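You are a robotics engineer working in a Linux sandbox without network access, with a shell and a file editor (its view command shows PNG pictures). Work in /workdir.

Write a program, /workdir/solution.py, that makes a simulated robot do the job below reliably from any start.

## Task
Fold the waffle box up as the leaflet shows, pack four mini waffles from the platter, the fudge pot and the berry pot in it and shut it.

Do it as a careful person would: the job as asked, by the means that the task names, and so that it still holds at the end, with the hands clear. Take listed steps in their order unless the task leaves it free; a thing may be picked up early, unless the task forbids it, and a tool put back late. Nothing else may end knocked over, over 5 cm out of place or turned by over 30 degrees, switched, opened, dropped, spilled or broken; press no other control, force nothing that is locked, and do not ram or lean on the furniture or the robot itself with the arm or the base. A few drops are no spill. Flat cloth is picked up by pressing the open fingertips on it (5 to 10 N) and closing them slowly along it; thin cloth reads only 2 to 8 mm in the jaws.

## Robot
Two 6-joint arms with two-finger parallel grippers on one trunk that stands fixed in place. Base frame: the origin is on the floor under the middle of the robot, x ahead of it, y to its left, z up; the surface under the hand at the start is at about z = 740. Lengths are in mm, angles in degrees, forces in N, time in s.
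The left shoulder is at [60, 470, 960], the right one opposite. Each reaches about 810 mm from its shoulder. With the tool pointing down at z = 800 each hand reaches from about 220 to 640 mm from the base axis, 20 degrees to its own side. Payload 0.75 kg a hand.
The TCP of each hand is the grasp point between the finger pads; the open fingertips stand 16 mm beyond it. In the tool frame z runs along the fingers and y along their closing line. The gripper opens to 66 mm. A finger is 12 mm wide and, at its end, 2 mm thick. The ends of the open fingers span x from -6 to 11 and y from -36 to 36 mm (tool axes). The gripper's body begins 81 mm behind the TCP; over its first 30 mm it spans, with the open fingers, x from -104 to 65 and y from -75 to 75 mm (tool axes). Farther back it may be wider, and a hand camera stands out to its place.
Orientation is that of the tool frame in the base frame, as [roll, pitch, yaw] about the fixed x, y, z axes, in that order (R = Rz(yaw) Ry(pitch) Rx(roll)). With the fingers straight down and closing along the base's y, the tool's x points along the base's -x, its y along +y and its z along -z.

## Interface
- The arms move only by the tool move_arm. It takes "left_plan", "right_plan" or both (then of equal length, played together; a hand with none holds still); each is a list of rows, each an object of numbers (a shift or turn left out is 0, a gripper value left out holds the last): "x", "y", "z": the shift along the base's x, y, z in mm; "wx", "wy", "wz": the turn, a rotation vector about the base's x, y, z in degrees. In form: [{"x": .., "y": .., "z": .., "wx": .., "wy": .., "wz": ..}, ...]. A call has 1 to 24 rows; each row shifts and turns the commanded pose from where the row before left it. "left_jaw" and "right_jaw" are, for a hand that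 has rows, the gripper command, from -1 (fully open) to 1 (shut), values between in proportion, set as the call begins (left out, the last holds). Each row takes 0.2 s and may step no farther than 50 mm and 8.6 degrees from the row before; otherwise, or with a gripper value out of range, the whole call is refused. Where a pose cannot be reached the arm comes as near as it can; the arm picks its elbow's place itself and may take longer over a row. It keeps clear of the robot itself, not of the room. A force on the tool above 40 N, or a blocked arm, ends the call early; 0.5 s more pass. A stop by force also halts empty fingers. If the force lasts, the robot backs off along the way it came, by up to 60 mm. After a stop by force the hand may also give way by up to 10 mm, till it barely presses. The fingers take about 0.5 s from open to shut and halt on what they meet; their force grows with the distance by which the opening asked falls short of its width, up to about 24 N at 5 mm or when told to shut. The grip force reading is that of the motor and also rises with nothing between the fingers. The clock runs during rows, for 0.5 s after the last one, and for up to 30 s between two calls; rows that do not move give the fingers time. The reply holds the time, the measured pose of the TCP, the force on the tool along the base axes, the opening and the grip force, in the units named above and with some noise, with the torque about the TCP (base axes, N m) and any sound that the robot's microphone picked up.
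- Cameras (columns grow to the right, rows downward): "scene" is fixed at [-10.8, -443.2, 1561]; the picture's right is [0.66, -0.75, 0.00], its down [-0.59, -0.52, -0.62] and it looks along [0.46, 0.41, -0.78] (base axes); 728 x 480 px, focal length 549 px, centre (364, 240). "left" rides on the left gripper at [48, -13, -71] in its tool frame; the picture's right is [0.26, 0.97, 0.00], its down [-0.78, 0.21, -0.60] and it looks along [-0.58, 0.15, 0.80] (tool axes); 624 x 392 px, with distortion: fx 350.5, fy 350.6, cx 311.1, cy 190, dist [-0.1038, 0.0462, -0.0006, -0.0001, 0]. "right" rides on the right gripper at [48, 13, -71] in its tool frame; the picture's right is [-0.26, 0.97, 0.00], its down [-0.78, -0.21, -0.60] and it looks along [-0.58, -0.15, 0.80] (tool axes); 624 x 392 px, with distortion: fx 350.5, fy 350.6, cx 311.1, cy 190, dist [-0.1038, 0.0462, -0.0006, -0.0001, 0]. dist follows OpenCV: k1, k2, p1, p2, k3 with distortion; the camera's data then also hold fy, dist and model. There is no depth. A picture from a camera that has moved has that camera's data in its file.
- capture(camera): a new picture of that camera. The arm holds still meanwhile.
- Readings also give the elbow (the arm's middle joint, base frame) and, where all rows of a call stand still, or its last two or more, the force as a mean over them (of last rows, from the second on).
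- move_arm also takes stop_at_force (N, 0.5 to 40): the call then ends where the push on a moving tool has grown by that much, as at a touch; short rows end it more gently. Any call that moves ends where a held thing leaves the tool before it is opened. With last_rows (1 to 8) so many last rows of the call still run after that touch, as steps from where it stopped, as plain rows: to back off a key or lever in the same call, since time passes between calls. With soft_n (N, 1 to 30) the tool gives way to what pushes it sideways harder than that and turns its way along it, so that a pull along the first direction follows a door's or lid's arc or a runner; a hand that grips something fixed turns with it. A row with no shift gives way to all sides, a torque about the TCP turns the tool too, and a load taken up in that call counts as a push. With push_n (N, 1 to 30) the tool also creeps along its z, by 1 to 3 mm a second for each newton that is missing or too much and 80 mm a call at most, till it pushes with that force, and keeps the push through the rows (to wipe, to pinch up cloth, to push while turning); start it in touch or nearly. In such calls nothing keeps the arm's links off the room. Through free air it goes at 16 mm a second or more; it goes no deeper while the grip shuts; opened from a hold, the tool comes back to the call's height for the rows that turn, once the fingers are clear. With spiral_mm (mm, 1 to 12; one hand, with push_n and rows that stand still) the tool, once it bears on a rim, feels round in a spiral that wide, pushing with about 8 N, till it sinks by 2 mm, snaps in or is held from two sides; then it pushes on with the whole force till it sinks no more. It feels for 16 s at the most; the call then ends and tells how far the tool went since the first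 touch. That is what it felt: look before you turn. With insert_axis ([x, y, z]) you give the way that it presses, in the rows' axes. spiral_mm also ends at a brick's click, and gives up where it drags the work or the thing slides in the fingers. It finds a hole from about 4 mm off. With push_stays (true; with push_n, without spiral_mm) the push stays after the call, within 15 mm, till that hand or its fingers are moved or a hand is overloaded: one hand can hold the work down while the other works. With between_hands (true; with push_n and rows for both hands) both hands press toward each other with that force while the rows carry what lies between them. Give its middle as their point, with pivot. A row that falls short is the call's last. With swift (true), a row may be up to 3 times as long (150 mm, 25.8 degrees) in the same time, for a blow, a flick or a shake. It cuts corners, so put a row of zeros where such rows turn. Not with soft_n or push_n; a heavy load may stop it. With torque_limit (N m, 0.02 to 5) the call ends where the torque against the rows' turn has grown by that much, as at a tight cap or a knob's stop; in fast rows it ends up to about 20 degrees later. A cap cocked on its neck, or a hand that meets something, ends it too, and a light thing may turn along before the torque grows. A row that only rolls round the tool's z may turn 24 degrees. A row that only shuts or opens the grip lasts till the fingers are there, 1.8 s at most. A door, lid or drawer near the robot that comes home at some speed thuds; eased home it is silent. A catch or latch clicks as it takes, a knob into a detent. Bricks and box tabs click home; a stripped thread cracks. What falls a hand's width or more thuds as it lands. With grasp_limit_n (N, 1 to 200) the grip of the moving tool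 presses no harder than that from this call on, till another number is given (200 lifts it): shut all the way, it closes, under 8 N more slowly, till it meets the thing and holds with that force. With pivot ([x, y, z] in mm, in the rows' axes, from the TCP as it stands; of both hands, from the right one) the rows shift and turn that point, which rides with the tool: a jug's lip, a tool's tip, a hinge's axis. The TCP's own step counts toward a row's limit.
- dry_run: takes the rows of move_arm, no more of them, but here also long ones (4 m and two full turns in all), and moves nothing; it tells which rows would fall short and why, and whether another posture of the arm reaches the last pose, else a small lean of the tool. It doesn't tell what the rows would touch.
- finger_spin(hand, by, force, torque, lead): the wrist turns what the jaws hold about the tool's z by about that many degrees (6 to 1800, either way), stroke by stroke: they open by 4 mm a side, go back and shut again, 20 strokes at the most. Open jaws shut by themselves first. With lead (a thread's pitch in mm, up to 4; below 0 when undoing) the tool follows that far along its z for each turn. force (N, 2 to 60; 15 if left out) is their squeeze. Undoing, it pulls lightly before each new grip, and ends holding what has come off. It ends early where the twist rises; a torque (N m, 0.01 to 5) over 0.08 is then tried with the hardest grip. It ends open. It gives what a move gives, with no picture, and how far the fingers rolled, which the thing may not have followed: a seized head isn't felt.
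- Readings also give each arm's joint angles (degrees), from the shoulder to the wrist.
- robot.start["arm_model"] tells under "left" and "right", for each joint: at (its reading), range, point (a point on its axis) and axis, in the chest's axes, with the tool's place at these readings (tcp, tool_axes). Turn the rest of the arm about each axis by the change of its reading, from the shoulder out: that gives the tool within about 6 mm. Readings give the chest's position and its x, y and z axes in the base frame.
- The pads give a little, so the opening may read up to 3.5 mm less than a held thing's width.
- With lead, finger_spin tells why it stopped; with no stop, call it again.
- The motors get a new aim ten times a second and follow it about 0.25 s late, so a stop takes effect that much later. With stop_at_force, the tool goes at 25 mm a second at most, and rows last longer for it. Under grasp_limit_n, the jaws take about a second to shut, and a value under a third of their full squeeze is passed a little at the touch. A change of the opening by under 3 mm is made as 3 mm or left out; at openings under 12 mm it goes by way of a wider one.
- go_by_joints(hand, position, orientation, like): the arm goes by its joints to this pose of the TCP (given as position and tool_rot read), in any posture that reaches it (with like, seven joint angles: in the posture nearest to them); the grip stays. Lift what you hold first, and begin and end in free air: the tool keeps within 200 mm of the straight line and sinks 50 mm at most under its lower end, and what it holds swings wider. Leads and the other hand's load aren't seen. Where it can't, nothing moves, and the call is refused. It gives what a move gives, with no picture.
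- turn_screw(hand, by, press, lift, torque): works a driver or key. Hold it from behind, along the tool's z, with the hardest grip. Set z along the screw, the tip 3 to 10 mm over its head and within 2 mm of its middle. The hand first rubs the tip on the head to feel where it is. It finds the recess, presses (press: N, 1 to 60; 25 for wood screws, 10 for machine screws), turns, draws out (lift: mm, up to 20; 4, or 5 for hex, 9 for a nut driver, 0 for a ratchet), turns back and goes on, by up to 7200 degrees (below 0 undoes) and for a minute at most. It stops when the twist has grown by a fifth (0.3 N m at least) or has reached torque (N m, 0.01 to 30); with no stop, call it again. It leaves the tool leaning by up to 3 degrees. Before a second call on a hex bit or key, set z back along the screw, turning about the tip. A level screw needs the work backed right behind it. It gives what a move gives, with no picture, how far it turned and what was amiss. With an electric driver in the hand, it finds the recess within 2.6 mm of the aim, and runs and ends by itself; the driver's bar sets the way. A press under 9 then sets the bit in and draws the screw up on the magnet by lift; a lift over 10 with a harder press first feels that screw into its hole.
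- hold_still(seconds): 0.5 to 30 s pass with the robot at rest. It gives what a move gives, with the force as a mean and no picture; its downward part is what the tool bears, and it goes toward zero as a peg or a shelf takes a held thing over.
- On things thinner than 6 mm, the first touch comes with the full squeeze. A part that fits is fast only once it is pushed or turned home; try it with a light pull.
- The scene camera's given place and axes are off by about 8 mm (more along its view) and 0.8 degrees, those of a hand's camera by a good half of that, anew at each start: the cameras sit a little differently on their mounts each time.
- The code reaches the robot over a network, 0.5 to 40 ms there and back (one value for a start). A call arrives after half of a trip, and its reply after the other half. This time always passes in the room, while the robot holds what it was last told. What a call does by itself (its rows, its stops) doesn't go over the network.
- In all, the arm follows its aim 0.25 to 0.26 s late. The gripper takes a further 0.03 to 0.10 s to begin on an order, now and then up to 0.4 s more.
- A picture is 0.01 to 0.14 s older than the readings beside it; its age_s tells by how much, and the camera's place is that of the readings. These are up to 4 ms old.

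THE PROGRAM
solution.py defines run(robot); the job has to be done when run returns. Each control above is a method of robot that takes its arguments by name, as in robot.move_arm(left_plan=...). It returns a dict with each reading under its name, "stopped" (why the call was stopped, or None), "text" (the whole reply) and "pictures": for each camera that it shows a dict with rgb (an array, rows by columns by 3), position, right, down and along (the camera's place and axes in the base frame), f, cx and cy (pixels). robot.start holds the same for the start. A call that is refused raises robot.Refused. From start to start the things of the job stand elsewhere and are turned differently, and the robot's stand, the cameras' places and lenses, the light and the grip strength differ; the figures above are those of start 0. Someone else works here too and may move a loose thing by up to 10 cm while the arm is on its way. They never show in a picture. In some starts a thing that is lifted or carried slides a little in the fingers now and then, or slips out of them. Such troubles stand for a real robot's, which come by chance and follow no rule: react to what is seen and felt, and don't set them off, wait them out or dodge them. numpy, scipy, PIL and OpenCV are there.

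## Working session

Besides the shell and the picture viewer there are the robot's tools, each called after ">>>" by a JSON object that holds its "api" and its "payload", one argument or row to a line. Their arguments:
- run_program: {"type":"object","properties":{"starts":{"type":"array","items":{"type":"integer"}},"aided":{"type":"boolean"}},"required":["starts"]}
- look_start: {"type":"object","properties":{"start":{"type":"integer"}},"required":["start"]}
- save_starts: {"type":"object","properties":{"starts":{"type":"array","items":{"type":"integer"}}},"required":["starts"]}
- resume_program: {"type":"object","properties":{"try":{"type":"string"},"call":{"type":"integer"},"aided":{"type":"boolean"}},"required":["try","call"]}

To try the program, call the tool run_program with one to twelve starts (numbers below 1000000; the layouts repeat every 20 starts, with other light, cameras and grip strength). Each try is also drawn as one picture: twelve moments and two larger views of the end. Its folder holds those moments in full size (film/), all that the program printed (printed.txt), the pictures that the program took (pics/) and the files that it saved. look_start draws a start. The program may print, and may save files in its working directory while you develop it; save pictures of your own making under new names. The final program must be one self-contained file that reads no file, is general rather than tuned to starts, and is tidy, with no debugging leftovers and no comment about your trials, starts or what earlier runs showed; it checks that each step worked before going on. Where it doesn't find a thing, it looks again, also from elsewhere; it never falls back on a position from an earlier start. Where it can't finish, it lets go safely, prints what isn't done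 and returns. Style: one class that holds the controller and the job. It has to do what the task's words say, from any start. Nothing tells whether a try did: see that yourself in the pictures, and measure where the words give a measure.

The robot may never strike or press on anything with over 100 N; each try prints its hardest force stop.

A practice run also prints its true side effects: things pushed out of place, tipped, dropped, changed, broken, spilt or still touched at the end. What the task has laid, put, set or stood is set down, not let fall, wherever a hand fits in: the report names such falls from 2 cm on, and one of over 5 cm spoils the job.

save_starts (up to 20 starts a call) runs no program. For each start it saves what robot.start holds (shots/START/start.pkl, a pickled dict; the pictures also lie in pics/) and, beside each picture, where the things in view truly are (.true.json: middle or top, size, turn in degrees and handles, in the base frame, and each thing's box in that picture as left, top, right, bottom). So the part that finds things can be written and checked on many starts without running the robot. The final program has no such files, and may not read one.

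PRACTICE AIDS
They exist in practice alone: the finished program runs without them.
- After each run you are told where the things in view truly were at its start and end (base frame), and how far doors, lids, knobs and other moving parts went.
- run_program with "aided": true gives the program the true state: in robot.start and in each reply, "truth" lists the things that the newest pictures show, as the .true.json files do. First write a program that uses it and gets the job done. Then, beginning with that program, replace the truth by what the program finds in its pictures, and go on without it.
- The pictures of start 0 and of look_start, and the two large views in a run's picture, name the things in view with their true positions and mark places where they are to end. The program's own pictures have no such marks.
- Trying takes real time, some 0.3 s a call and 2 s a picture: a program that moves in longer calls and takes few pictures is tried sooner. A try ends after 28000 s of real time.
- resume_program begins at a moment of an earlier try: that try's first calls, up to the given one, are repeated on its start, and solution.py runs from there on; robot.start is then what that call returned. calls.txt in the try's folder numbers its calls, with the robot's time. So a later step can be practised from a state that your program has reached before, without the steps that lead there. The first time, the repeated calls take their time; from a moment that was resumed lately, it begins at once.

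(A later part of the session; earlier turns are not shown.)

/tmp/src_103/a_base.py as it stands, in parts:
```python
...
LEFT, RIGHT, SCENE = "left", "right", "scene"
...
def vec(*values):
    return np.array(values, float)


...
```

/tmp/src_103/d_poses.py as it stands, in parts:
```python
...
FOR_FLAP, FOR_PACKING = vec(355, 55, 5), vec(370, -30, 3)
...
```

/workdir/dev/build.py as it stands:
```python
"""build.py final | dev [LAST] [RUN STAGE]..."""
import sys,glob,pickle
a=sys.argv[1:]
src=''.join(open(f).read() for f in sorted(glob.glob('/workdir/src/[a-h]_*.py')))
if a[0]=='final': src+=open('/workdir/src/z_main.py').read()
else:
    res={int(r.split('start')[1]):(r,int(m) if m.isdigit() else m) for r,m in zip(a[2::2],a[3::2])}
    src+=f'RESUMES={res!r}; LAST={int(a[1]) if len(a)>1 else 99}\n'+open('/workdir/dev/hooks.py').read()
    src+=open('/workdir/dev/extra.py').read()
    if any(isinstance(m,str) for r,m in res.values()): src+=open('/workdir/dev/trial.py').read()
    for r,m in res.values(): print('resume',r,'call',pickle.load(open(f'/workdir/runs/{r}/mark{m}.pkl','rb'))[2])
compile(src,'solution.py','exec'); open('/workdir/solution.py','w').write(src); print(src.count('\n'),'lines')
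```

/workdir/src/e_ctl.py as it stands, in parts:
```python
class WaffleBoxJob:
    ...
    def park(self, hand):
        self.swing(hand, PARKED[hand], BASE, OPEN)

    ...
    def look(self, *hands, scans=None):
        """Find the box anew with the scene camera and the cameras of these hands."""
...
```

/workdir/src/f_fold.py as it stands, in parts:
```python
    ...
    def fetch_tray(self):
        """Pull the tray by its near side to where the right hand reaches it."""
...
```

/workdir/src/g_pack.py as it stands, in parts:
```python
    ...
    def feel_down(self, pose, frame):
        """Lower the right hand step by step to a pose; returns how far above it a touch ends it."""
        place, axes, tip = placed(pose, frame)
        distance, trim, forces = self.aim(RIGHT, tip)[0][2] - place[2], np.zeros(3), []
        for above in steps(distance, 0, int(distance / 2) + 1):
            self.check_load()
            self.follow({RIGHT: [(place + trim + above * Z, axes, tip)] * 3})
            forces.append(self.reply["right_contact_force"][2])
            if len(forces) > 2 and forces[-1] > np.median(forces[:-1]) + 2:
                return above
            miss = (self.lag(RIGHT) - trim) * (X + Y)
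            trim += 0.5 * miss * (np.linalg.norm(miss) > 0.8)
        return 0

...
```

```bash
cd /workdir; for s in 0 17 19; do echo "--- $s"; grep -v "in box\|  true\|seek" runs/111_start$s/log.txt | cut -c1-260; done; grep -h sight runs/111_start1[26]/trace.txt | tr -s ' ' | cut -d' ' -f4- | tr '\n' ' '
```

```text
--- 0
  cal d(0.9 -2.0 -0.1|0) [-0.3  1.2  0.5 -0.1 -0.8 -1.3  0.7  0.3  3.9 -0.6 -1.1  0.1  0.2 -4.4 -0.   0.1  0. ] [-1.  -1.8  0.5  0.3  0.5 -0.8 -0.2 -0.1  2.2 -0.5  0.   2.4  1.2 -6.6  0.1 -0.3 -0. ] [ 8.1  4.7 -5.3  0.2  0.2 -0.4]
  #38 t72 look  (479 55 1) d(0.9 -2.0 -0.1|0) 195:1 
  #48 t86 look l (368 22 1) d(0.7 -1.4 -0.1|0) 242:2 
== pack a waffle
  #52 t92 look r (368 21 1) d(0.6 -1.7 -0.1|0) 141:1 
    #77 felt 0.0 F 1.6 1.8 1.8 2.6 1.7 3.0 2.4 0.6 1.7 1.6 1.8 2.0 2.1 1.9 1.7 2.4 1.8 2.7
    #80 pick w(44 -324|9) az 10 h 8.0 45.7
  #82 t129 look  (367 21 1) d(0.3 -1.8 -0.1|0) 117:0  held(-2 -1 5|0) g46
ERR pack:1565 <lambda>:1862 put_down:1828 put_down:1548 the box has moved
    #107 felt 0.0 F 2.1 1.9 1.5 1.9 2.2 2.2 1.8 2.3 2.0 1.5 0.9 0.9 1.1 1.4 0.7 1.6 2.8 1.7 2.2 1.5 2.2 5.3
  #118 t174 look  (367 21 1) d(0.4 -1.7 -0.1|0) 190:0 
  #121 t177 look r (367 21 1) d(0.4 -1.9 -0.1|0) 141:1 
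    #146 felt 0.0 F 2.2 1.1 1.6 2.3 3.0 2.5 1.8 2.1 2.2 1.8 2.0 2.8 0.8 2.0 2.4 2.3 1.7 1.8
    #149 pick w(43 -324|10) az 10 h 8.0 45.7
  #151 t214 look  (367 21 1) d(0.4 -1.6 -0.1|0) 114:0  held(1 -1 5|0) g46
    #173 felt 0.0 F 0.6 1.2 0.9 1.5 1.2 1.3 1.3 1.2 1.5 0.9 2.1 2.4 1.1 2.5 2.0 0.8 1.6 1.8 2.0 2.5 4.7
    put [ 52. -16.]
  #178 t244 look r (367 21 1) d(0.5 -1.8 -0.1|0) 143:0 
== pack a waffle
    #203 felt 0.0 F 1.6 1.5 1.8 2.8 1.9 2.3 1.4 2.3 2.9 1.7 2.3 1.5 2.2 1.9 1.5 2.6 2.5 1.2
    #206 pick w(26 -242|14) az 15 h 8.0 45.5
  #208 t279 look  (367 21 1) d(0.3 -1.8 -0.1|0) 100:0  held(1 -1 7|0) g46
    #231 felt 0.0 F 1.7 0.3 0.8 1.2 0.7 1.0 1.4 0.9 1.4 1.4 1.6 1.6 1.1 1.7 1.8 1.4 1.3 1.7 0.0 2.2 1.6 3.4
    put [ 52. -84.]
  #236 t310 look r (367 21 1) d(0.5 -1.8 -0.1|0) 141:1 
== pack a waffle
    #261 felt 0.0 F 1.6 2.2 0.2 2.0 2.3 2.0 1.7 1.9 1.6 2.4 1.8 2.0 1.8 2.0 2.5 1.4 1.4 2.0
    #264 pick w(110 -224|11) az 12 h 8.0 45.5
  #266 t347 look  (367 22 1) d(0.3 -1.4 -0.1|0) 147:0  held(1 -1 8|0) g46
    #288 felt 0.0 F 1.2 1.8 1.5 0.9 0.5 0.3 1.6 1.2 0.9 2.2 1.1 -0.6 1.0 1.1 2.0 1.5 -0.1 1.2 1.3 1.4 4.6
    put [-52. -16.]
  #293 t376 look r (367 20 1) d(1.3 -2.7 0.0|0) 140:0 
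== pack a waffle
ERR pack:1564 pick_up:1812 pick_up:1525 sight:1815 sight:1511 the waffle is no longer where it was
  #311 t398 look  (367 20 1) d(1.2 -2.5 0.0|0) 190:0 
  #314 t401 look r (367 20 1) d(1.5 -2.7 0.0|0) 136:0 
    #339 felt 0.0 F 2.1 1.0 1.3 2.4 2.1 1.6 1.5 1.3 1.4 1.9 1.6 1.4 2.3 2.2 2.4 2.4 2.0 2.1
    #342 pick w(93 -234|14) az 14 h 8.0 45.5
  #344 t437 look  (367 21 1) d(1.2 -2.0 -0.0|0) 134:0  held(1 -2 8|0) g46
    #365 felt 2.0 F 1.1 1.1 1.5 1.7 1.1 1.1 1.0 1.6 0.7 1.5 1.1 0.3 1.4 0.8 1.7 1.6 1.2 1.6 2.1 4.1
    put [-52. -84.]
  #370 t465 look r (367 20 1) d(1.0 -2.4 0.1|0) 140:0 
== pack a pot
    #395 felt 0.0 F 1.6 0.5 1.9 1.7 1.8 2.2 1.2 2.0 1.2 0.6 1.2 1.7 2.3 2.0 2.2 2.3 1.0 0.6
    #398 pick p(193 -205|9) az 10 h 8.0 40.3
  #400 t502 look  (367 21 1) d(1.4 -1.4 0.1|0) 108:0  held(3 -1 11|0) g40
    #423 felt 0.0 F 1.5 0.6 0.9 1.3 0.6 1.0 0.4 1.8 1.9 1.5 1.9 1.7 1.4 1.6 1.0 1.8 1.6 1.1 0.7 1.2 0.9 2.4
    put [  0. -84.]
  #428 t533 look r (367 20 1) d(1.1 -2.2 0.1|0) 140:0 
== pack a pot
    #453 felt 0.0 F 2.0 0.8 2.3 1.7 1.1 1.2 1.8 2.2 2.2 2.1 2.3 1.6 2.1 1.7 1.5 0.8 2.0 2.0
    #456 pick p(210 -287|9) az 10 h 8.0 41.0
  #458 t571 look  (367 20 1) d(1.0 -1.8 0.0|0) 123:0  held(4 -1 11|0) g41
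    #480 felt 0.0 F 0.4 0.2 1.0 1.0 -0.3 1.6 1.4 0.0 1.6 1.1 1.3 -3.5 0.7 1.1 1.2 0.4 1.4 -2.5 0.9 1.1 2.0
    put [  2. -16.]
  #485 t601 look r (367 20 1) d(1.2 -2.1 0.1|0) 141:0 
  #486 peek end ([366.0, 22.0], 1.0, 0) 
--- 17
  cal d(6.6 -1.1 -0.2|0) [-0.8 -0.7 -0.3  0.  -0.4  0.8  0.5 -0.  -2.  -2.8  0.5 -6.4 -0.6 -0.1  0.2  0.2  0. ] [ 0.3 -0.1 -0.2  0.3  0.2 -1.  -0.1 -0.1  2.2 -0.7 -1.  -1.   1.1 -2.1 -0.   0.2 -0. ] [ 3.4  4.7 -9.6  0.8 -0.2  0.2]
  #38 t73 look  (417 69 1) d(6.6 -1.0 -0.2|0) 169:4 
  #48 t86 look l (367 21 2) d(7.0 -0.5 0.2|0) 243:3 
== pack a waffle
  #52 t92 look r (367 22 2) d(6.8 -0.2 0.1|0) 213:3 
    #77 felt 0.0 F 1.8 2.5 2.3 1.4 1.9 2.2 1.1 2.5 2.2 1.6 2.3 0.7 2.0 0.6 1.9 1.5 1.9 2.2
    #80 pick w(8 -199|-17) az -16 h 8.0 45.8
  #82 t128 look  (367 22 2) d(7.0 -0.3 0.2|0) 150:2  held(0 -0 6|0) g46
    #105 felt 0.0 F 0.6 0.9 0.5 0.9 0.6 1.1 1.4 1.6 1.6 0.8 -2.4 1.7 0.8 1.8 1.8 1.6 1.5 1.1 1.1 -2.9 0.8 3.4
    put [ 52. -16.]
  #110 t160 look r (367 22 2) d(6.9 -0.3 0.1|0) 214:3 
== pack a waffle
    #135 felt 0.0 F 2.6 1.6 1.3 0.8 1.3 0.8 1.2 1.6 1.3 1.6 1.6 1.4 1.8 2.7 2.6 1.9 1.6 0.7
    #138 pick w(-20 -278|-22) az -21 h 8.0 45.4
  #140 t198 look  (367 22 2) d(7.1 -0.4 0.2|0) 145:1  held(-0 0 5|0) g45
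    #162 felt 1.9 F 1.3 1.5 1.3 2.3 0.9 1.3 0.9 1.9 1.5 1.6 1.7 0.6 0.9 0.6 1.9 1.1 1.1 1.7 0.4 1.9 4.2
    put [ 52. -84.]
  #167 t228 look r (367 22 2) d(6.9 -0.3 0.1|0) 214:3 
== pack a waffle
ERR pack:1564 pick_up:1812 pick_up:1523 sight:1815 sight:1511 the waffle is no longer where it was
  #183 t248 look  (367 22 2) d(6.9 -0.4 0.2|0) 172:2 
  #186 t252 look r (367 22 2) d(6.9 -0.4 0.1|0) 215:3 
    #211 felt 0.0 F 2.0 2.9 1.8 0.9 1.7 1.3 1.6 2.9 2.2 2.0 3.0 1.7 2.0 3.3 1.7 2.1 1.3 0.8
    #214 pick w(-11 -265|-20) az -18 h 8.0 46.1
  #216 t289 look  (367 22 2) d(6.9 -0.4 0.2|0) 172:2  held(-1 -1 6|0) g46
    #237 felt 2.0 F 1.3 1.0 1.6 1.5 1.1 1.8 0.9 2.1 1.7 0.3 2.1 0.0 1.8 0.5 0.9 0.8 1.4 1.1 1.3 4.1
    put [-52. -16.]
  #242 t319 look r (367 22 2) d(6.9 -0.3 0.1|0) 214:3 
== pack a waffle
    #267 felt 0.0 F 1.7 0.5 1.9 1.3 2.3 2.1 2.0 1.5 2.1 1.2 0.7 1.4 1.3 2.6 1.7 1.2 0.7 2.0
    #270 pick w(88 -227|-22) az -24 h 8.0 45.4
  #272 t356 look  (367 22 2) d(6.9 -0.3 0.1|0) 166:2  held(3 -1 7|0) g45
    #294 felt 0.0 F 0.8 1.3 1.4 0.7 0.7 1.4 1.0 1.7 2.2 1.5 2.2 0.5 1.7 1.5 1.2 1.5 1.2 1.7 1.5 1.5 3.9
    put [-52. -84.]
  #299 t386 look r (367 22 2) d(6.7 -0.4 0.1|0) 215:3 
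== pack a pot
    #324 felt 0.0 F 1.0 0.4 0.9 0.9 2.2 1.2 1.9 1.4 1.1 1.6 1.3 1.6 1.5 1.9 1.8 1.2 1.9 2.1
    #327 pick p(169 -256|8) az 10 h 8.0 41.0
  #329 t425 look  (367 21 2) d(6.8 -0.6 0.1|0) 172:2  held(1 -1 9|0) g41
    #334 felt 34.4 F 0.4 -1.8 -1.8 1.6
ERR pack:1565 <lambda>:1862 put_down:1828 put_down:1550 the pot meets something in the box
    #357 felt 2.0 F 0.8 0.8 1.3 0.9 1.5 1.3 1.9 2.1 1.5 1.1 1.3 0.5 0.7 1.6 1.2 0.1 1.3 1.0 0.2 4.5
  #368 t476 look  (367 21 2) d(6.8 -0.6 0.1|0) 171:3 
  #371 t479 look r (367 22 2) d(6.7 -0.4 0.1|0) 216:3 
    #396 felt 0.0 F 2.2 1.8 1.5 1.5 1.1 1.3 1.9 1.2 1.5 1.0 1.0 2.3 1.8 3.2 1.9 1.1 1.6 1.0
    #399 pick p(170 -256|8) az 10 h 8.0 41.1
  #401 t518 look  (367 21 2) d(6.8 -0.6 0.1|0) 171:3  held(2 -1 7|0) g41
    #423 felt 1.9 F 0.9 0.6 0.3 0.8 1.0 0.2 1.2 0.5 1.6 0.9 0.7 0.4 1.7 0.7 0.6 1.1 1.1 0.3 0.5 2.0 3.7
    put [  0. -16.]
  #428 t548 look r (367 22 2) d(6.7 -0.4 0.1|0) 214:3 
== pack a pot
    #453 felt 0.0 F 1.3 1.6 1.6 2.4 1.5 1.3 0.9 2.1 1.9 1.4 2.4 1.4 1.5 2.0 1.1 1.9 1.5 2.1
    #456 pick p(140 -335|8) az 10 h 8.0 41.3
  #458 t586 look  (367 22 2) d(6.8 -0.5 0.1|0) 161:1  held(3 -0 10|0) g41
    #481 felt 0.0 F 1.1 1.1 0.6 1.6 0.7 0.0 0.6 0.8 1.1 0.7 1.2 1.0 1.0 0.7 1.4 1.7 1.0 1.9 -0.1 1.2 1.0 5.4
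    put [  0. -84.]
  #486 t619 look r (367 21 2) d(6.7 -0.5 0.1|0) 215:3 
  #487 peek end ([360.0, 22.0], 2.0, 0) 
--- 19
  cal d(-2.6 0.0 0.5|0) [ 0.5 -1.1  0.1  0.   0.2  0.2  0.1 -0.1 -1.4  1.4 -2.  -1.1 -0.9  3.4 -0.2  0.4  0.1] [-0.   0.1  0.9  0.1 -0.   0.1  0.2  0.   0.1  0.6 -5.2  1.8  2.6 -2.3  0.3 -0.1 -0.1] [-3.2  5.9  9.8  0.4  0.5  0.1]
  #38 t72 look  (449 22 -4) d(-2.5 -0.0 0.5|0) 234:3 
  #48 t86 look l (369 21 0) d(-2.4 -0.2 0.5|0) 266:5 
== pack a waffle
  #52 t92 look r (368 21 0) d(-2.5 0.1 0.4|0) 201:2 
    #77 felt 0.0 F 2.0 1.0 2.1 1.7 2.3 1.5 2.3 2.4 1.9 2.2 1.9 2.3 1.4 2.0 2.0 1.4 0.8 2.3
    #80 pick w(-3 -215|10) az 9 h 8.0 45.2
  #82 t128 look  (369 21 0) d(-2.4 0.1 0.5|0) 142:2  held(-0 -1 6|0) g45
    #89 felt 30.5 F 1.1 -0.4 -2.9 -0.9 0.4 2.1
ERR pack:1565 <lambda>:1862 put_down:1828 put_down:1550 the waffle meets something in the box
    #113 felt 1.9 F 1.8 1.2 2.6 1.7 2.5 1.3 0.6 1.4 0.7 1.3 1.9 1.5 1.2 1.5 1.9 1.7 1.6 2.0 1.4 0.9 5.1
  #124 t180 look  (369 21 0) d(-2.5 -0.1 0.5|0) 176:3 
  #127 t184 look r (369 21 0) d(-2.5 0.1 0.4|0) 204:2 
    #152 felt 0.0 F 1.5 1.9 2.7 1.6 2.5 2.3 2.4 1.7 1.7 1.5 1.8 0.8 1.7 2.3 0.3 1.6 1.6 1.0
    #155 pick w(-4 -214|10) az 10 h 8.0 45.6
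  #157 t220 look  (369 21 0) d(-2.4 0.1 0.5|0) 142:1  held(-0 -0 7|0) g46
    #180 felt 0.0 F 0.4 1.8 1.0 1.3 0.2 1.4 0.4 1.2 2.0 1.9 1.9 1.0 1.1 1.5 1.0 0.9 1.7 0.7 1.2 0.9 1.6 1.7
    put [ 52. -16.]
  #185 t252 look r (369 21 0) d(-2.4 0.2 0.4|0) 203:2 
== pack a waffle
    #210 felt 0.0 F 1.5 1.5 0.8 2.5 2.7 2.0 1.9 3.0 2.3 2.6 1.6 3.3 2.4 1.5 2.7 1.9 1.5 2.0
    #213 pick w(7 -298|4) az 4 h 8.0 42.5
  #215 t289 look  (369 21 0) d(-2.4 0.0 0.5|0) 153:2  held(1 -1 7|0) g42
    #238 felt 0.0 F 1.8 1.4 0.8 1.3 1.7 0.9 1.2 1.6 2.0 0.9 2.4 1.2 1.7 0.9 1.3 0.3 1.1 0.9 1.1 2.2 1.5 3.8
    put [ 52. -84.]
  #243 t320 look r (368 21 0) d(-2.8 -0.1 0.4|0) 204:2 
== pack a waffle
    #268 felt 0.0 F 1.1 1.0 1.1 1.7 2.2 1.9 2.7 1.6 1.7 2.1 1.9 1.5 3.1 2.3 0.9 2.1 1.3 1.0
    #271 pick w(93 -288|10) az 8 h 8.0 44.9
  #273 t358 look  (368 21 0) d(-2.7 -0.2 0.4|0) 163:2  held(0 -1 6|0) g45
    #295 felt 1.9 F 1.2 0.9 1.4 1.1 1.7 0.7 0.9 2.0 1.7 1.0 1.7 2.1 2.1 1.1 1.2 0.7 2.1 0.9 1.0 -0.5 4.3
    put [-52. -16.]
  #300 t388 look r (368 21 0) d(-2.7 -0.2 0.4|0) 205:2 
== pack a waffle
    #325 felt 0.0 F 1.7 1.3 1.5 2.3 2.5 0.6 1.5 0.0 1.5 0.9 2.4 1.8 1.4 0.8 1.5 1.4 1.8 1.0
    #328 pick w(83 -205|5) az 7 h 8.0 44.9
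  #330 t424 look  (368 21 0) d(-2.6 -0.3 0.5|0) 140:1  held(-1 -1 8|0) g45
    #353 felt 0.0 F 1.5 0.9 1.8 1.9 1.4 1.2 1.6 1.2 1.4 1.0 1.0 1.1 0.6 1.3 2.3 2.0 1.6 2.2 0.9 0.1 1.1 6.7
    put [-52. -84.]
  #358 t455 look r (368 21 0) d(-2.9 -0.4 0.4|0) 203:2 
== pack a pot
    #383 felt 0.0 F 2.2 -0.2 -1.5 0.9 1.1 1.5 1.7 1.0 1.2 1.5 2.0 0.6 1.7 0.5 1.0 0.8 1.2 1.1
    #386 pick p(167 -195|10) az 10 h 8.0 41.7
  #388 t492 look  (368 21 0) d(-2.9 -0.4 0.5|0) 145:2  held(2 -1 9|0) g42
    #411 felt 0.0 F 1.1 0.4 1.6 1.6 0.8 0.2 0.1 0.6 0.6 1.8 1.3 1.3 1.3 2.1 1.7 2.0 2.3 1.5 0.3 1.7 0.9 5.1
    put [  0. -84.]
  #416 t524 look r (368 21 0) d(-3.0 -0.4 0.4|0) 204:2 
== pack a pot
    #441 felt 0.0 F 1.3 0.7 0.7 2.6 1.8 1.6 2.7 1.3 1.9 2.1 2.1 1.3 1.3 1.3 1.8 1.4 1.5 2.3
    #444 pick p(177 -279|10) az 10 h 8.0 41.0
  #446 t562 look  (368 20 0) d(-3.0 -0.6 0.5|0) 145:2  held(1 -2 8|0) g41
    #469 felt 0.0 F 0.8 0.7 -0.2 1.0 0.2 -2.3 0.1 0.9 0.7 0.4 1.5 1.2 0.2 1.3 1.1 1.8 0.3 0.6 1.1 1.0 1.2 3.6
    put [  0. -16.]
  #474 t594 look r (368 21 0) d(-2.9 -0.4 0.4|0) 204:2 
  #475 peek end ([371.0, 21.0], 0.0, 0) 
[1. 0.5] [-3. 0.5] [-0.5 0. ] [1. 1.] [-2. 1.] [-0.5 0. ] [-2. 1.5] [-2.5 0. ] [-0.5 0. ] [ 2. -1.] [-3. 0.] [-0.5 0. ] [-0.5 0.5] [0. 0.5] [0. 0.] [-1. 0.5] [0.5 0. ] [-0.5 0. ] [ 1.5 -1. ] [ 0. -0.5] [0.5 0. ] [-0.5 1. ] [-0.5 0.5] [0.5 0. ] [-1.5 1.5] [0.5 0.5] [ 0.5 -0.5] [-0.5 0.5] [-0.5 0.5] [0.5 0. ] [1. 1.5] [1. 0.] [ 0.5 -1. ] [-0.5 0. ] [1.5 0. ] [0.5 0.5] 
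```

```bash
cd /workdir; python3 - <<'E'
p='src/g_pack.py'; s=open(p).read()
s=s.replace("forces[-1] > np.median(forces[:-1]) + 2:","forces[-1] > max(np.median(forces[:-1]), 1) + 2:")
open(p,'w').write(s)
E
cat > dev/extra.py <<'E'
def push_away(job):
    global FOR_FLAP
    keep=FOR_FLAP; job.park(RIGHT); FOR_FLAP=vec(425,115,10)
    try: job.fetch_tray()
    finally: FOR_FLAP=keep
    job.look()
EXTRA={(103,7):push_away}
E
python3 dev/build.py dev; cat dev/sum.sh
```

```text
1858 lines
#!/bin/bash
# summary of a multi-start run: sum.sh RUN
for d in runs/$1_start*; do
  echo "--- $d $(grep -E '^== ' $d/log.txt | tail -1 | cut -c1-40) | $(tail -1 $d/log.txt | sed -E 's/.*peek end//' | cut -c1-110)"
  grep -E 'ERR|STOP|SHORT|REFUSED|GAVE|Error' $d/log.txt | grep -v 'held thing left' | cut -c1-170 | head -${2:-6}
done
```

>>> {"api": "run_program", "payload": {
  "starts": [100,101,102,103,104,105,106,107,108,109,110,111],
  "aided": true
}}

```text
start 100: the program ran to its end; ended at 1078 s after 510 calls; force stops 0; side effects: wx waffle is still touched; picture: runs/112_start100/film.png
truly, at the start (base frame, mm): waffle box middle [478.0, 57.0, 741.0], turned 1.0 degrees; mini waffle middle [482.0, -252.0, 758.0], turned -79.0 degrees; waffle box inside top [478.0, 59.0, 743.0], turned 1.0 degrees; mini waffle middle [417.0, -353.0, 758.0], turned -80.0 degrees; mini waffle middle [501.0, -334.0, 758.0], turned -74.0 degrees; mini waffle middle [398.0, -272.0, 758.0], turned -75.0 degrees; fudge pot middle [566.0, -233.0, 764.0], turned -68.0 degrees; berry pot middle [585.0, -315.0, 764.0], turned -88.0 degrees; waffle box left front ear middle [363.0, -67.0, 741.0], turned to -0.0 degrees (shut 90.0, open 0.0); waffle box left side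 middle [361.0, 55.0, 741.0], turned to 0.0 degrees (shut 90.0, open 0.0); waffle box left back ear middle [359.0, 177.0, 741.0], turned to 0.0 degrees (shut 90.0, open 0.0); waffle box front wall middle [480.0, -65.0, 741.0], turned to -0.0 degrees (shut 90.0, open 0.0); waffle box wall top middle [480.0, -94.0, 741.0], turned to -0.0 degrees (shut 90.0, open 0.0); waffle box inner wall middle [481.0, -123.0, 741.0], turned to 0.0 degrees (shut 90.0, open 0.0); platter middle [490.0, -293.0, 744.0], turned -77.0 degrees; waffle box back wall middle [476.0, 179.0, 741.0], turned to -0.0 degrees (shut 90.0, open 0.0)
truly, at the end (base frame, mm): waffle box middle [367.0, -29.0, 741.0], turned 3.0 degrees; mini waffle middle [418.0, 11.0, 830.0], turned -86.0 degrees; waffle box inside top [367.0, -27.0, 743.0], turned 3.0 degrees; mini waffle middle [417.0, -353.0, 758.0], turned -80.0 degrees; mini waffle middle [501.0, -334.0, 758.0], turned -74.0 degrees; fudge pot middle [566.0, -233.0, 764.0], turned -68.0 degrees; berry pot middle [585.0, -315.0, 764.0], turned -88.0 degrees; mini waffle middle [482.0, -252.0, 758.0], turned -79.0 degrees; waffle box right side middle [458.0, -24.0, 767.0], turned to 89.2 degrees (shut 90.0, open 0.0); waffle box right back ear middle [425.0, 69.0, 767.0], turned to 87.4 degrees (shut 90.0, open 0.0); waffle box back wall middle [360.0, 88.0, 757.0], turned to 36.8 degrees (shut 90.0, open 0.0); waffle box left back ear middle [299.0, 62.0, 766.0], turned to 87.9 degrees (shut 90.0, open 0.0); waffle box wall top middle [372.0, -122.0, 793.0], turned to 89.2 degrees (shut 90.0, open 0.0); waffle box right front ear middle [434.0, -119.0, 767.0], turned to 89.6 degrees (shut 90.0, open 0.0); waffle box inner wall middle [372.0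, -118.0, 767.0], turned to 90.0 degrees (shut 90.0, open 0.0); waffle box front wall middle [372.0, -125.0, 767.0], turned to 89.4 degrees (shut 90.0, open 0.0)
truly, parts that move: waffle box left front ear turns from 90 (shut) to 0 (open) degrees: -0 at the start, -19.2 to 145 on the way, 89.6 at the end; waffle box left side turns from 90 (shut) to 0 (open) degrees: 0 at the start, 0 to 144.5 on the way, 91.1 at the end; waffle box left back ear turns from 90 (shut) to 0 (open) degrees: 0 at the start, -19.5 to 147.2 on the way, 87.9 at the end; waffle box front wall turns from 90 (shut) to 0 (open) degrees: -0 at the start, -0.2 to 90.6 on the way, 89.4 at the end; waffle box wall top turns from 90 (shut) to 0 (open) degrees: -0 at the start, -0 to 97.7 on the way, 89.2 at the end; waffle box inner wall turns from 90 (shut) to 0 (open) degrees: 0 at the start, -1.5 to 109.3 on the way, 90 at the end; waffle box back wall turns from 90 (shut) to 0 (open) degrees: -0 at the start, -0.7 to 36.8 on the way, 36.8 at the end; waffle box left lid wing turns from 90 (shut) to 0 (open) degrees: 0 at the start, -2 to 151 on the way, 90.3 at the end
FAILED 13 pack a waffle PicklingError("Can't pickle <function looks_baked at 0x7f5c36c4e980>: import of module '<r

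start 101: the program ran to its end; ended at 1142 s after 534 calls; force stops 0; side effects: wx waffle is still touched; picture: runs/112_start101/film.png
truly, at the start (base frame, mm): waffle box middle [486.0, 53.0, 741.0], turned -7.0 degrees; mini waffle middle [416.0, -368.0, 758.0], turned -79.0 degrees; waffle box inside top [486.0, 55.0, 743.0], turned -7.0 degrees; mini waffle middle [479.0, -266.0, 758.0], turned -78.0 degrees; mini waffle middle [499.0, -348.0, 758.0], turned -73.0 degrees; mini waffle middle [395.0, -287.0, 758.0], turned -74.0 degrees; fudge pot middle [562.0, -245.0, 764.0], turned -67.0 degrees; berry pot middle [582.0, -327.0, 764.0], turned -87.0 degrees; platter middle [488.0, -307.0, 744.0], turned -76.0 degrees; waffle box left front ear middle [355.0, -55.0, 741.0], turned to -0.0 degrees (shut 90.0, open 0.0); waffle box left side middle [369.0, 66.0, 741.0], turned to 0.0 degrees (shut 90.0, open 0.0); waffle box inner wall middle [465.0, -126.0, 741.0], turned to 0.0 degrees (shut 90.0, open 0.0); waffle box wall top middle [468.0, -97.0, 741.0], turned to -0.0 degrees (shut 90.0, open 0.0); waffle box front wall middle [472.0, -69.0, 741.0], turned to -0.0 degrees (shut 90.0, open 0.0); waffle box left back ear middle [383.0, 187.0, 741.0], turned to 0.0 degrees (shut 90.0, open 0.0); waffle box back wall middle [500.0, 174.0, 741.0], turned to -0.0 degrees (shut 90.0, open 0.0)
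truly, at the end (base frame, mm): waffle box middle [375.0, -28.0, 741.0], turned 3.0 degrees; mini waffle middle [425.0, 8.0, 829.0], turned -87.0 degrees; waffle box inside top [375.0, -27.0, 743.0], turned 3.0 degrees; mini waffle middle [479.0, -266.0, 758.0], turned -78.0 degrees; mini waffle middle [499.0, -348.0, 758.0], turned -73.0 degrees; mini waffle middle [395.0, -287.0, 758.0], turned -74.0 degrees; fudge pot middle [562.0, -245.0, 764.0], turned -67.0 degrees; berry pot middle [582.0, -327.0, 764.0], turned -87.0 degrees; waffle box right side middle [466.0, -24.0, 767.0], turned to 90.4 degrees (shut 90.0, open 0.0); waffle box right back ear middle [433.0, 69.0, 767.0], turned to 88.5 degrees (shut 90.0, open 0.0); waffle box back wall middle [369.0, 89.0, 756.0], turned to 34.7 degrees (shut 90.0, open 0.0); waffle box wall top middle [380.0, -122.0, 793.0], turned to 87.2 degrees (shut 90.0, open 0.0); waffle box right front ear middle [442.0, -118.0, 767.0], turned to 89.6 degrees (shut 90.0, open 0.0); waffle box left back ear middle [308.0, 63.0, 766.0], turned to 87.3 degrees (shut 90.0, open 0.0); waffle box inner wall middle [380.0, -118.0, 768.0], turned to 92.0 degrees (shut 90.0, open 0.0); waffle box front wall middle [380.0, -125.0, 767.0], turned to 89.4 degrees (shut 90.0, open 0.0)
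truly, parts that move: waffle box left front ear turns from 90 (shut) to 0 (open) degrees: -0 at the start, -19 to 146 on the way, 89.6 at the end; waffle box left side turns from 90 (shut) to 0 (open) degrees: 0 at the start, 0 to 144.4 on the way, 91.1 at the end; waffle box inner wall turns from 90 (shut) to 0 (open) degrees: 0 at the start, -0.1 to 103.4 on the way, 92 at the end; waffle box wall top turns from 90 (shut) to 0 (open) degrees: -0 at the start, -0 to 98 on the way, 87.2 at the end; waffle box front wall turns from 90 (shut) to 0 (open) degrees: -0 at the start, -0.2 to 90.6 on the way, 89.4 at the end; waffle box left back ear turns from 90 (shut) to 0 (open) degrees: 0 at the start, -19.4 to 146 on the way, 87.3 at the end; waffle box back wall turns from 90 (shut) to 0 (open) degrees: -0 at the start, -0.3 to 34.7 on the way, 34.7 at the end; waffle box left lid wing turns from 90 (shut) to 0 (open) degrees: 0 at the start, 0 to 150 on the way, 89.7 at the end
FAILED 13 pack a waffle PicklingError("Can't pickle <function looks_baked at 0x7f507344a980>: import of module '<r

start 102: the program ran to its end; ended at 1167 s after 558 calls; force stops 0; side effects: wx waffle is still touched; picture: runs/112_start102/film.png
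truly, at the start (base frame, mm): waffle box middle [441.0, 104.0, 741.0], turned -8.0 degrees; mini waffle middle [466.0, -248.0, 758.0], turned -94.0 degrees; waffle box inside top [441.0, 106.0, 743.0], turned -8.0 degrees; mini waffle middle [378.0, -329.0, 758.0], turned -95.0 degrees; mini waffle middle [464.0, -332.0, 758.0], turned -89.0 degrees; mini waffle middle [381.0, -245.0, 758.0], turned -90.0 degrees; fudge pot middle [552.0, -251.0, 764.0], turned -83.0 degrees; berry pot middle [550.0, -335.0, 764.0], turned -103.0 degrees; platter middle [464.0, -290.0, 744.0], turned -92.0 degrees; waffle box left front ear middle [307.0, 0.0, 741.0], turned to -0.0 degrees (shut 90.0, open 0.0); waffle box left side middle [325.0, 121.0, 741.0], turned to 0.0 degrees (shut 90.0, open 0.0); waffle box front wall middle [423.0, -17.0, 741.0], turned to -0.0 degrees (shut 90.0, open 0.0); waffle box wall top middle [419.0, -45.0, 741.0], turned to -0.0 degrees (shut 90.0, open 0.0); waffle box inner wall middle [415.0, -74.0, 741.0], turned to 0.0 degrees (shut 90.0, open 0.0); waffle box left back ear middle [342.0, 241.0, 741.0], turned to 0.0 degrees (shut 90.0, open 0.0); waffle box right front ear middle [539.0, -34.0, 741.0], turned to -0.0 degrees (shut 90.0, open 0.0)
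truly, at the end (base frame, mm): waffle box middle [372.0, -28.0, 741.0], turned 4.0 degrees; mini waffle middle [423.0, 10.0, 830.0], turned -87.0 degrees; waffle box inside top [372.0, -27.0, 743.0], turned 4.0 degrees; mini waffle middle [378.0, -329.0, 758.0], turned -95.0 degrees; mini waffle middle [464.0, -332.0, 758.0], turned -89.0 degrees; fudge pot middle [552.0, -251.0, 764.0], turned -83.0 degrees; berry pot middle [550.0, -335.0, 764.0], turned -103.0 degrees; mini waffle middle [466.0, -248.0, 758.0], turned -94.0 degrees; waffle box right side middle [464.0, -23.0, 767.0], turned to 89.7 degrees (shut 90.0, open 0.0); waffle box right back ear middle [429.0, 69.0, 767.0], turned to 88.2 degrees (shut 90.0, open 0.0); waffle box back wall middle [365.0, 88.0, 757.0], turned to 37.4 degrees (shut 90.0, open 0.0); waffle box wall top middle [378.0, -122.0, 793.0], turned to 85.9 degrees (shut 90.0, open 0.0); waffle box right front ear middle [441.0, -118.0, 767.0], turned to 89.6 degrees (shut 90.0, open 0.0); waffle box left back ear middle [304.0, 62.0, 767.0], turned to 87.3 degrees (shut 90.0, open 0.0); waffle box inner wall middle [378.0, -118.0, 768.0], turned to 93.2 degrees (shut 90.0, open 0.0); waffle box front wall middle [379.0, -125.0, 767.0], turned to 89.5 degrees (shut 90.0, open 0.0)
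truly, parts that move: waffle box left front ear turns from 90 (shut) to 0 (open) degrees: -0 at the start, -19.8 to 146.7 on the way, 89.6 at the end; waffle box left side turns from 90 (shut) to 0 (open) degrees: 0 at the start, 0 to 144.7 on the way, 90.5 at the end; waffle box front wall turns from 90 (shut) to 0 (open) degrees: -0 at the start, -0.2 to 90.6 on the way, 89.5 at the end; waffle box wall top turns from 90 (shut) to 0 (open) degrees: -0 at the start, -0 to 97.3 on the way, 85.9 at the end; waffle box inner wall turns from 90 (shut) to 0 (open) degrees: 0 at the start, -1.4 to 108.9 on the way, 93.2 at the end; waffle box left back ear turns from 90 (shut) to 0 (open) degrees: 0 at the start, -20.2 to 146.2 on the way, 87.3 at the end; waffle box right front ear turns from 90 (shut) to 0 (open) degrees: -0 at the start, -21.1 to 147.8 on the way, 89.6 at the end; waffle box left lid wing turns from 90 (shut) to 0 (open) degrees: 0 at the start, 0 to 150.5 on the way, 90 at the end
FAILED 13 pack a waffle PicklingError("Can't pickle <function looks_baked at 0x7f3ad8b22980>: import of module '<r

start 103: the program ran to its end; ended at 1224 s after 596 calls; force stops 0; side effects: wx waffle is still touched; picture: runs/112_start103/film.png
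truly, at the start (base frame, mm): waffle box middle [473.0, 55.0, 741.0], turned -14.0 degrees; mini waffle middle [399.0, -221.0, 758.0], turned -96.0 degrees; waffle box inside top [473.0, 56.0, 743.0], turned -14.0 degrees; mini waffle middle [387.0, -305.0, 758.0], turned -101.0 degrees; mini waffle middle [472.0, -317.0, 758.0], turned -95.0 degrees; mini waffle middle [484.0, -234.0, 758.0], turned -100.0 degrees; fudge pot middle [569.0, -246.0, 764.0], turned -89.0 degrees; berry pot middle [557.0, -329.0, 764.0], turned -109.0 degrees; waffle box left front ear middle [329.0, -35.0, 741.0], turned to -0.0 degrees (shut 90.0, open 0.0); waffle box left side middle [359.0, 84.0, 741.0], turned to 0.0 degrees (shut 90.0, open 0.0); waffle box front wall middle [442.0, -64.0, 741.0], turned to -0.0 degrees (shut 90.0, open 0.0); waffle box wall top middle [435.0, -92.0, 741.0], turned to -0.0 degrees (shut 90.0, open 0.0); waffle box inner wall middle [428.0, -119.0, 741.0], turned to 0.0 degrees (shut 90.0, open 0.0); waffle box left back ear middle [389.0, 202.0, 741.0], turned to 0.0 degrees (shut 90.0, open 0.0); waffle box right front ear middle [556.0, -93.0, 741.0], turned to -0.0 degrees (shut 90.0, open 0.0); waffle box back wall middle [503.0, 173.0, 741.0], turned to -0.0 degrees (shut 90.0, open 0.0)
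truly, at the end (base frame, mm): waffle box middle [368.0, -29.0, 741.0], turned 3.0 degrees; mini waffle middle [418.0, 11.0, 830.0], turned -87.0 degrees; mini waffle middle [399.0, -221.0, 758.0], turned -96.0 degrees; mini waffle middle [472.0, -317.0, 758.0], turned -95.0 degrees; mini waffle middle [484.0, -234.0, 758.0], turned -100.0 degrees; fudge pot middle [569.0, -246.0, 764.0], turned -89.0 degrees; berry pot middle [557.0, -329.0, 764.0], turned -109.0 degrees; waffle box right side middle [459.0, -24.0, 767.0], turned to 89.5 degrees (shut 90.0, open 0.0); waffle box right back ear middle [425.0, 68.0, 767.0], turned to 88.2 degrees (shut 90.0, open 0.0); waffle box back wall middle [361.0, 87.0, 757.0], turned to 36.9 degrees (shut 90.0, open 0.0); waffle box wall top middle [373.0, -123.0, 793.0], turned to 87.5 degrees (shut 90.0, open 0.0); waffle box left back ear middle [299.0, 61.0, 767.0], turned to 87.5 degrees (shut 90.0, open 0.0); waffle box right front ear middle [435.0, -119.0, 767.0], turned to 89.6 degrees (shut 90.0, open 0.0); waffle box inner wall middle [373.0, -119.0, 768.0], turned to 91.7 degrees (shut 90.0, open 0.0); waffle box front wall middle [373.0, -126.0, 767.0], turned to 89.4 degrees (shut 90.0, open 0.0); waffle box left side middle [276.0, -35.0, 767.0], turned to 90.5 degrees (shut 90.0, open 0.0)
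truly, parts that move: waffle box left front ear turns from 90 (shut) to 0 (open) degrees: -0 at the start, -17.9 to 146 on the way, 89.6 at the end; waffle box left side turns from 90 (shut) to 0 (open) degrees: 0 at the start, 0 to 144 on the way, 90.5 at the end; waffle box front wall turns from 90 (shut) to 0 (open) degrees: -0 at the start, -0.3 to 90.6 on the way, 89.4 at the end; waffle box wall top turns from 90 (shut) to 0 (open) degrees: -0 at the start, -0 to 97.7 on the way, 87.5 at the end; waffle box inner wall turns from 90 (shut) to 0 (open) degrees: 0 at the start, -1.5 to 109.4 on the way, 91.7 at the end; waffle box left back ear turns from 90 (shut) to 0 (open) degrees: 0 at the start, -18.2 to 146.6 on the way, 87.5 at the end; waffle box right front ear turns from 90 (shut) to 0 (open) degrees: -0 at the start, -18.8 to 146.5 on the way, 89.6 at the end; waffle box back wall turns from 90 (shut) to 0 (open) degrees: -0 at the start, -1.2 to 36.9 on the way, 36.9 at the end
FAILED 13 pack a waffle PicklingError("Can't pickle <function looks_baked at 0x7ff280bfa980>: import of module '<r

start 104: the program ran to its end; ended at 1088 s after 513 calls; force stops 0; side effects: wx waffle is still touched; picture: runs/112_start104/film.png
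truly, at the start (base frame, mm): waffle box middle [448.0, 82.0, 741.0], turned -8.0 degrees; mini waffle middle [487.0, -230.0, 758.0], turned -98.0 degrees; waffle box inside top [448.0, 83.0, 743.0], turned -8.0 degrees; mini waffle middle [393.0, -305.0, 758.0], turned -99.0 degrees; mini waffle middle [401.0, -221.0, 758.0], turned -94.0 degrees; mini waffle middle [479.0, -313.0, 758.0], turned -93.0 degrees; fudge pot middle [573.0, -238.0, 764.0], turned -87.0 degrees; berry pot middle [564.0, -322.0, 764.0], turned -107.0 degrees; waffle box left side middle [332.0, 99.0, 741.0], turned to 0.0 degrees (shut 90.0, open 0.0); waffle box left front ear middle [314.0, -22.0, 741.0], turned to -0.0 degrees (shut 90.0, open 0.0); waffle box front wall middle [430.0, -39.0, 741.0], turned to -0.0 degrees (shut 90.0, open 0.0); waffle box wall top middle [426.0, -68.0, 741.0], turned to -0.0 degrees (shut 90.0, open 0.0); waffle box inner wall middle [421.0, -96.0, 741.0], turned to 0.0 degrees (shut 90.0, open 0.0); waffle box left back ear middle [350.0, 219.0, 741.0], turned to 0.0 degrees (shut 90.0, open 0.0); platter middle [482.0, -271.0, 744.0], turned -96.0 degrees; waffle box back wall middle [466.0, 203.0, 741.0], turned to -0.0 degrees (shut 90.0, open 0.0)
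truly, at the end (base frame, mm): waffle box middle [370.0, -32.0, 741.0], turned 3.0 degrees; mini waffle middle [421.0, 7.0, 830.0], turned -87.0 degrees; waffle box inside top [370.0, -30.0, 743.0], turned 3.0 degrees; mini waffle middle [393.0, -305.0, 758.0], turned -99.0 degrees; mini waffle middle [479.0, -313.0, 758.0], turned -93.0 degrees; fudge pot middle [573.0, -238.0, 764.0], turned -87.0 degrees; berry pot middle [564.0, -322.0, 764.0], turned -107.0 degrees; mini waffle middle [487.0, -230.0, 758.0], turned -98.0 degrees; waffle box right side middle [461.0, -27.0, 767.0], turned to 89.4 degrees (shut 90.0, open 0.0); waffle box right back ear middle [428.0, 66.0, 767.0], turned to 87.9 degrees (shut 90.0, open 0.0); waffle box back wall middle [363.0, 85.0, 757.0], turned to 37.1 degrees (shut 90.0, open 0.0); waffle box wall top middle [375.0, -125.0, 793.0], turned to 88.4 degrees (shut 90.0, open 0.0); waffle box left back ear middle [302.0, 59.0, 767.0], turned to 87.4 degrees (shut 90.0, open 0.0); waffle box right front ear middle [437.0, -122.0, 767.0], turned to 89.6 degrees (shut 90.0, open 0.0); waffle box inner wall middle [374.0, -121.0, 768.0], turned to 90.8 degrees (shut 90.0, open 0.0); waffle box front wall middle [375.0, -128.0, 767.0], turned to 89.4 degrees (shut 90.0, open 0.0)
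truly, parts that move: waffle box left side turns from 90 (shut) to 0 (open) degrees: 0 at the start, 0 to 144.1 on the way, 89.9 at the end; waffle box left front ear turns from 90 (shut) to 0 (open) degrees: -0 at the start, -18.3 to 146.8 on the way, 89.6 at the end; waffle box front wall turns from 90 (shut) to 0 (open) degrees: -0 at the start, -0.2 to 90.7 on the way, 89.4 at the end; waffle box wall top turns from 90 (shut) to 0 (open) degrees: -0 at the start, -0 to 97.9 on the way, 88.4 at the end; waffle box inner wall turns from 90 (shut) to 0 (open) degrees: 0 at the start, -1.5 to 102.9 on the way, 90.8 at the end; waffle box left back ear turns from 90 (shut) to 0 (open) degrees: 0 at the start, -18.6 to 146.5 on the way, 87.4 at the end; waffle box back wall turns from 90 (shut) to 0 (open) degrees: -0 at the start, -1 to 37.1 on the way, 37.1 at the end; waffle box left lid wing turns from 90 (shut) to 0 (open) degrees: 0 at the start, -2.5 to 151.1 on the way, 90.4 at the end
FAILED 13 pack a waffle PicklingError("Can't pickle <function looks_baked at 0x7fdaed84e980>: import of module '<r

start 105: the program ran to its end; ended at 1089 s after 514 calls; force stops 0; side effects: wx waffle is still touched; picture: runs/112_start105/film.png
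truly, at the start (base frame, mm): waffle box middle [456.0, 29.0, 741.0], turned -1.0 degrees; mini waffle middle [456.0, -351.0, 758.0], turned -71.0 degrees; waffle box inside top [457.0, 31.0, 743.0], turned -1.0 degrees; mini waffle middle [433.0, -270.0, 758.0], turned -76.0 degrees; mini waffle middle [373.0, -375.0, 758.0], turned -77.0 degrees; mini waffle middle [350.0, -294.0, 758.0], turned -72.0 degrees; fudge pot middle [516.0, -247.0, 764.0], turned -65.0 degrees; berry pot middle [539.0, -327.0, 764.0], turned -85.0 degrees; platter middle [443.0, -311.0, 744.0], turned -74.0 degrees; waffle box left side middle [339.0, 31.0, 741.0], turned to 0.0 degrees (shut 90.0, open 0.0); waffle box left front ear middle [337.0, -91.0, 741.0], turned to -0.0 degrees (shut 90.0, open 0.0); waffle box left back ear middle [342.0, 153.0, 741.0], turned to 0.0 degrees (shut 90.0, open 0.0); waffle box front wall middle [454.0, -93.0, 741.0], turned to -0.0 degrees (shut 90.0, open 0.0); waffle box back wall middle [459.0, 151.0, 741.0], turned to -0.0 degrees (shut 90.0, open 0.0); waffle box wall top middle [454.0, -122.0, 741.0], turned to -0.0 degrees (shut 90.0, open 0.0); waffle box inner wall middle [453.0, -150.0, 741.0], turned to 0.0 degrees (shut 90.0, open 0.0)
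truly, at the end (base frame, mm): waffle box middle [370.0, -29.0, 741.0], turned 4.0 degrees; mini waffle middle [420.0, 12.0, 831.0], turned -86.0 degrees; waffle box inside top [369.0, -28.0, 743.0], turned 4.0 degrees; mini waffle middle [433.0, -270.0, 758.0], turned -76.0 degrees; mini waffle middle [350.0, -294.0, 758.0], turned -72.0 degrees; fudge pot middle [502.0, -283.0, 764.0], turned -65.0 degrees; berry pot middle [539.0, -327.0, 764.0], turned -85.0 degrees; mini waffle middle [456.0, -351.0, 758.0], turned -71.0 degrees; waffle box right side middle [461.0, -23.0, 767.0], turned to 89.9 degrees (shut 90.0, open 0.0); waffle box right back ear middle [426.0, 69.0, 767.0], turned to 88.9 degrees (shut 90.0, open 0.0); waffle box back wall middle [361.0, 87.0, 757.0], turned to 37.3 degrees (shut 90.0, open 0.0); waffle box left back ear middle [301.0, 61.0, 766.0], turned to 87.4 degrees (shut 90.0, open 0.0); waffle box wall top middle [376.0, -123.0, 793.0], turned to 88.8 degrees (shut 90.0, open 0.0); waffle box right front ear middle [438.0, -118.0, 767.0], turned to 89.6 degrees (shut 90.0, open 0.0); waffle box inner wall middle [376.0, -119.0, 768.0], turned to 90.4 degrees (shut 90.0, open 0.0); waffle box front wall middle [376.0, -126.0, 767.0], turned to 89.4 degrees (shut 90.0, open 0.0)
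truly, parts that move: waffle box left side turns from 90 (shut) to 0 (open) degrees: 0 at the start, 0 to 143.4 on the way, 91.1 at the end; waffle box left front ear turns from 90 (shut) to 0 (open) degrees: -0 at the start, -16.2 to 146.5 on the way, 89.6 at the end; waffle box left back ear turns from 90 (shut) to 0 (open) degrees: 0 at the start, -16.6 to 146.1 on the way, 87.4 at the end; waffle box front wall turns from 90 (shut) to 0 (open) degrees: -0 at the start, -0.2 to 90.7 on the way, 89.4 at the end; waffle box back wall turns from 90 (shut) to 0 (open) degrees: -0 at the start, -0.5 to 37.3 on the way, 37.3 at the end; waffle box wall top turns from 90 (shut) to 0 (open) degrees: -0 at the start, -0 to 98.5 on the way, 88.8 at the end; waffle box inner wall turns from 90 (shut) to 0 (open) degrees: 0 at the start, -1.5 to 109 on the way, 90.4 at the end; waffle box left lid wing turns from 90 (shut) to 0 (open) degrees: 0 at the start, -0.8 to 149.3 on the way, 89.3 at the end
FAILED 13 pack a waffle PicklingError("Can't pickle <function looks_baked at 0x7fb0d4a4e980>: import of module '<r

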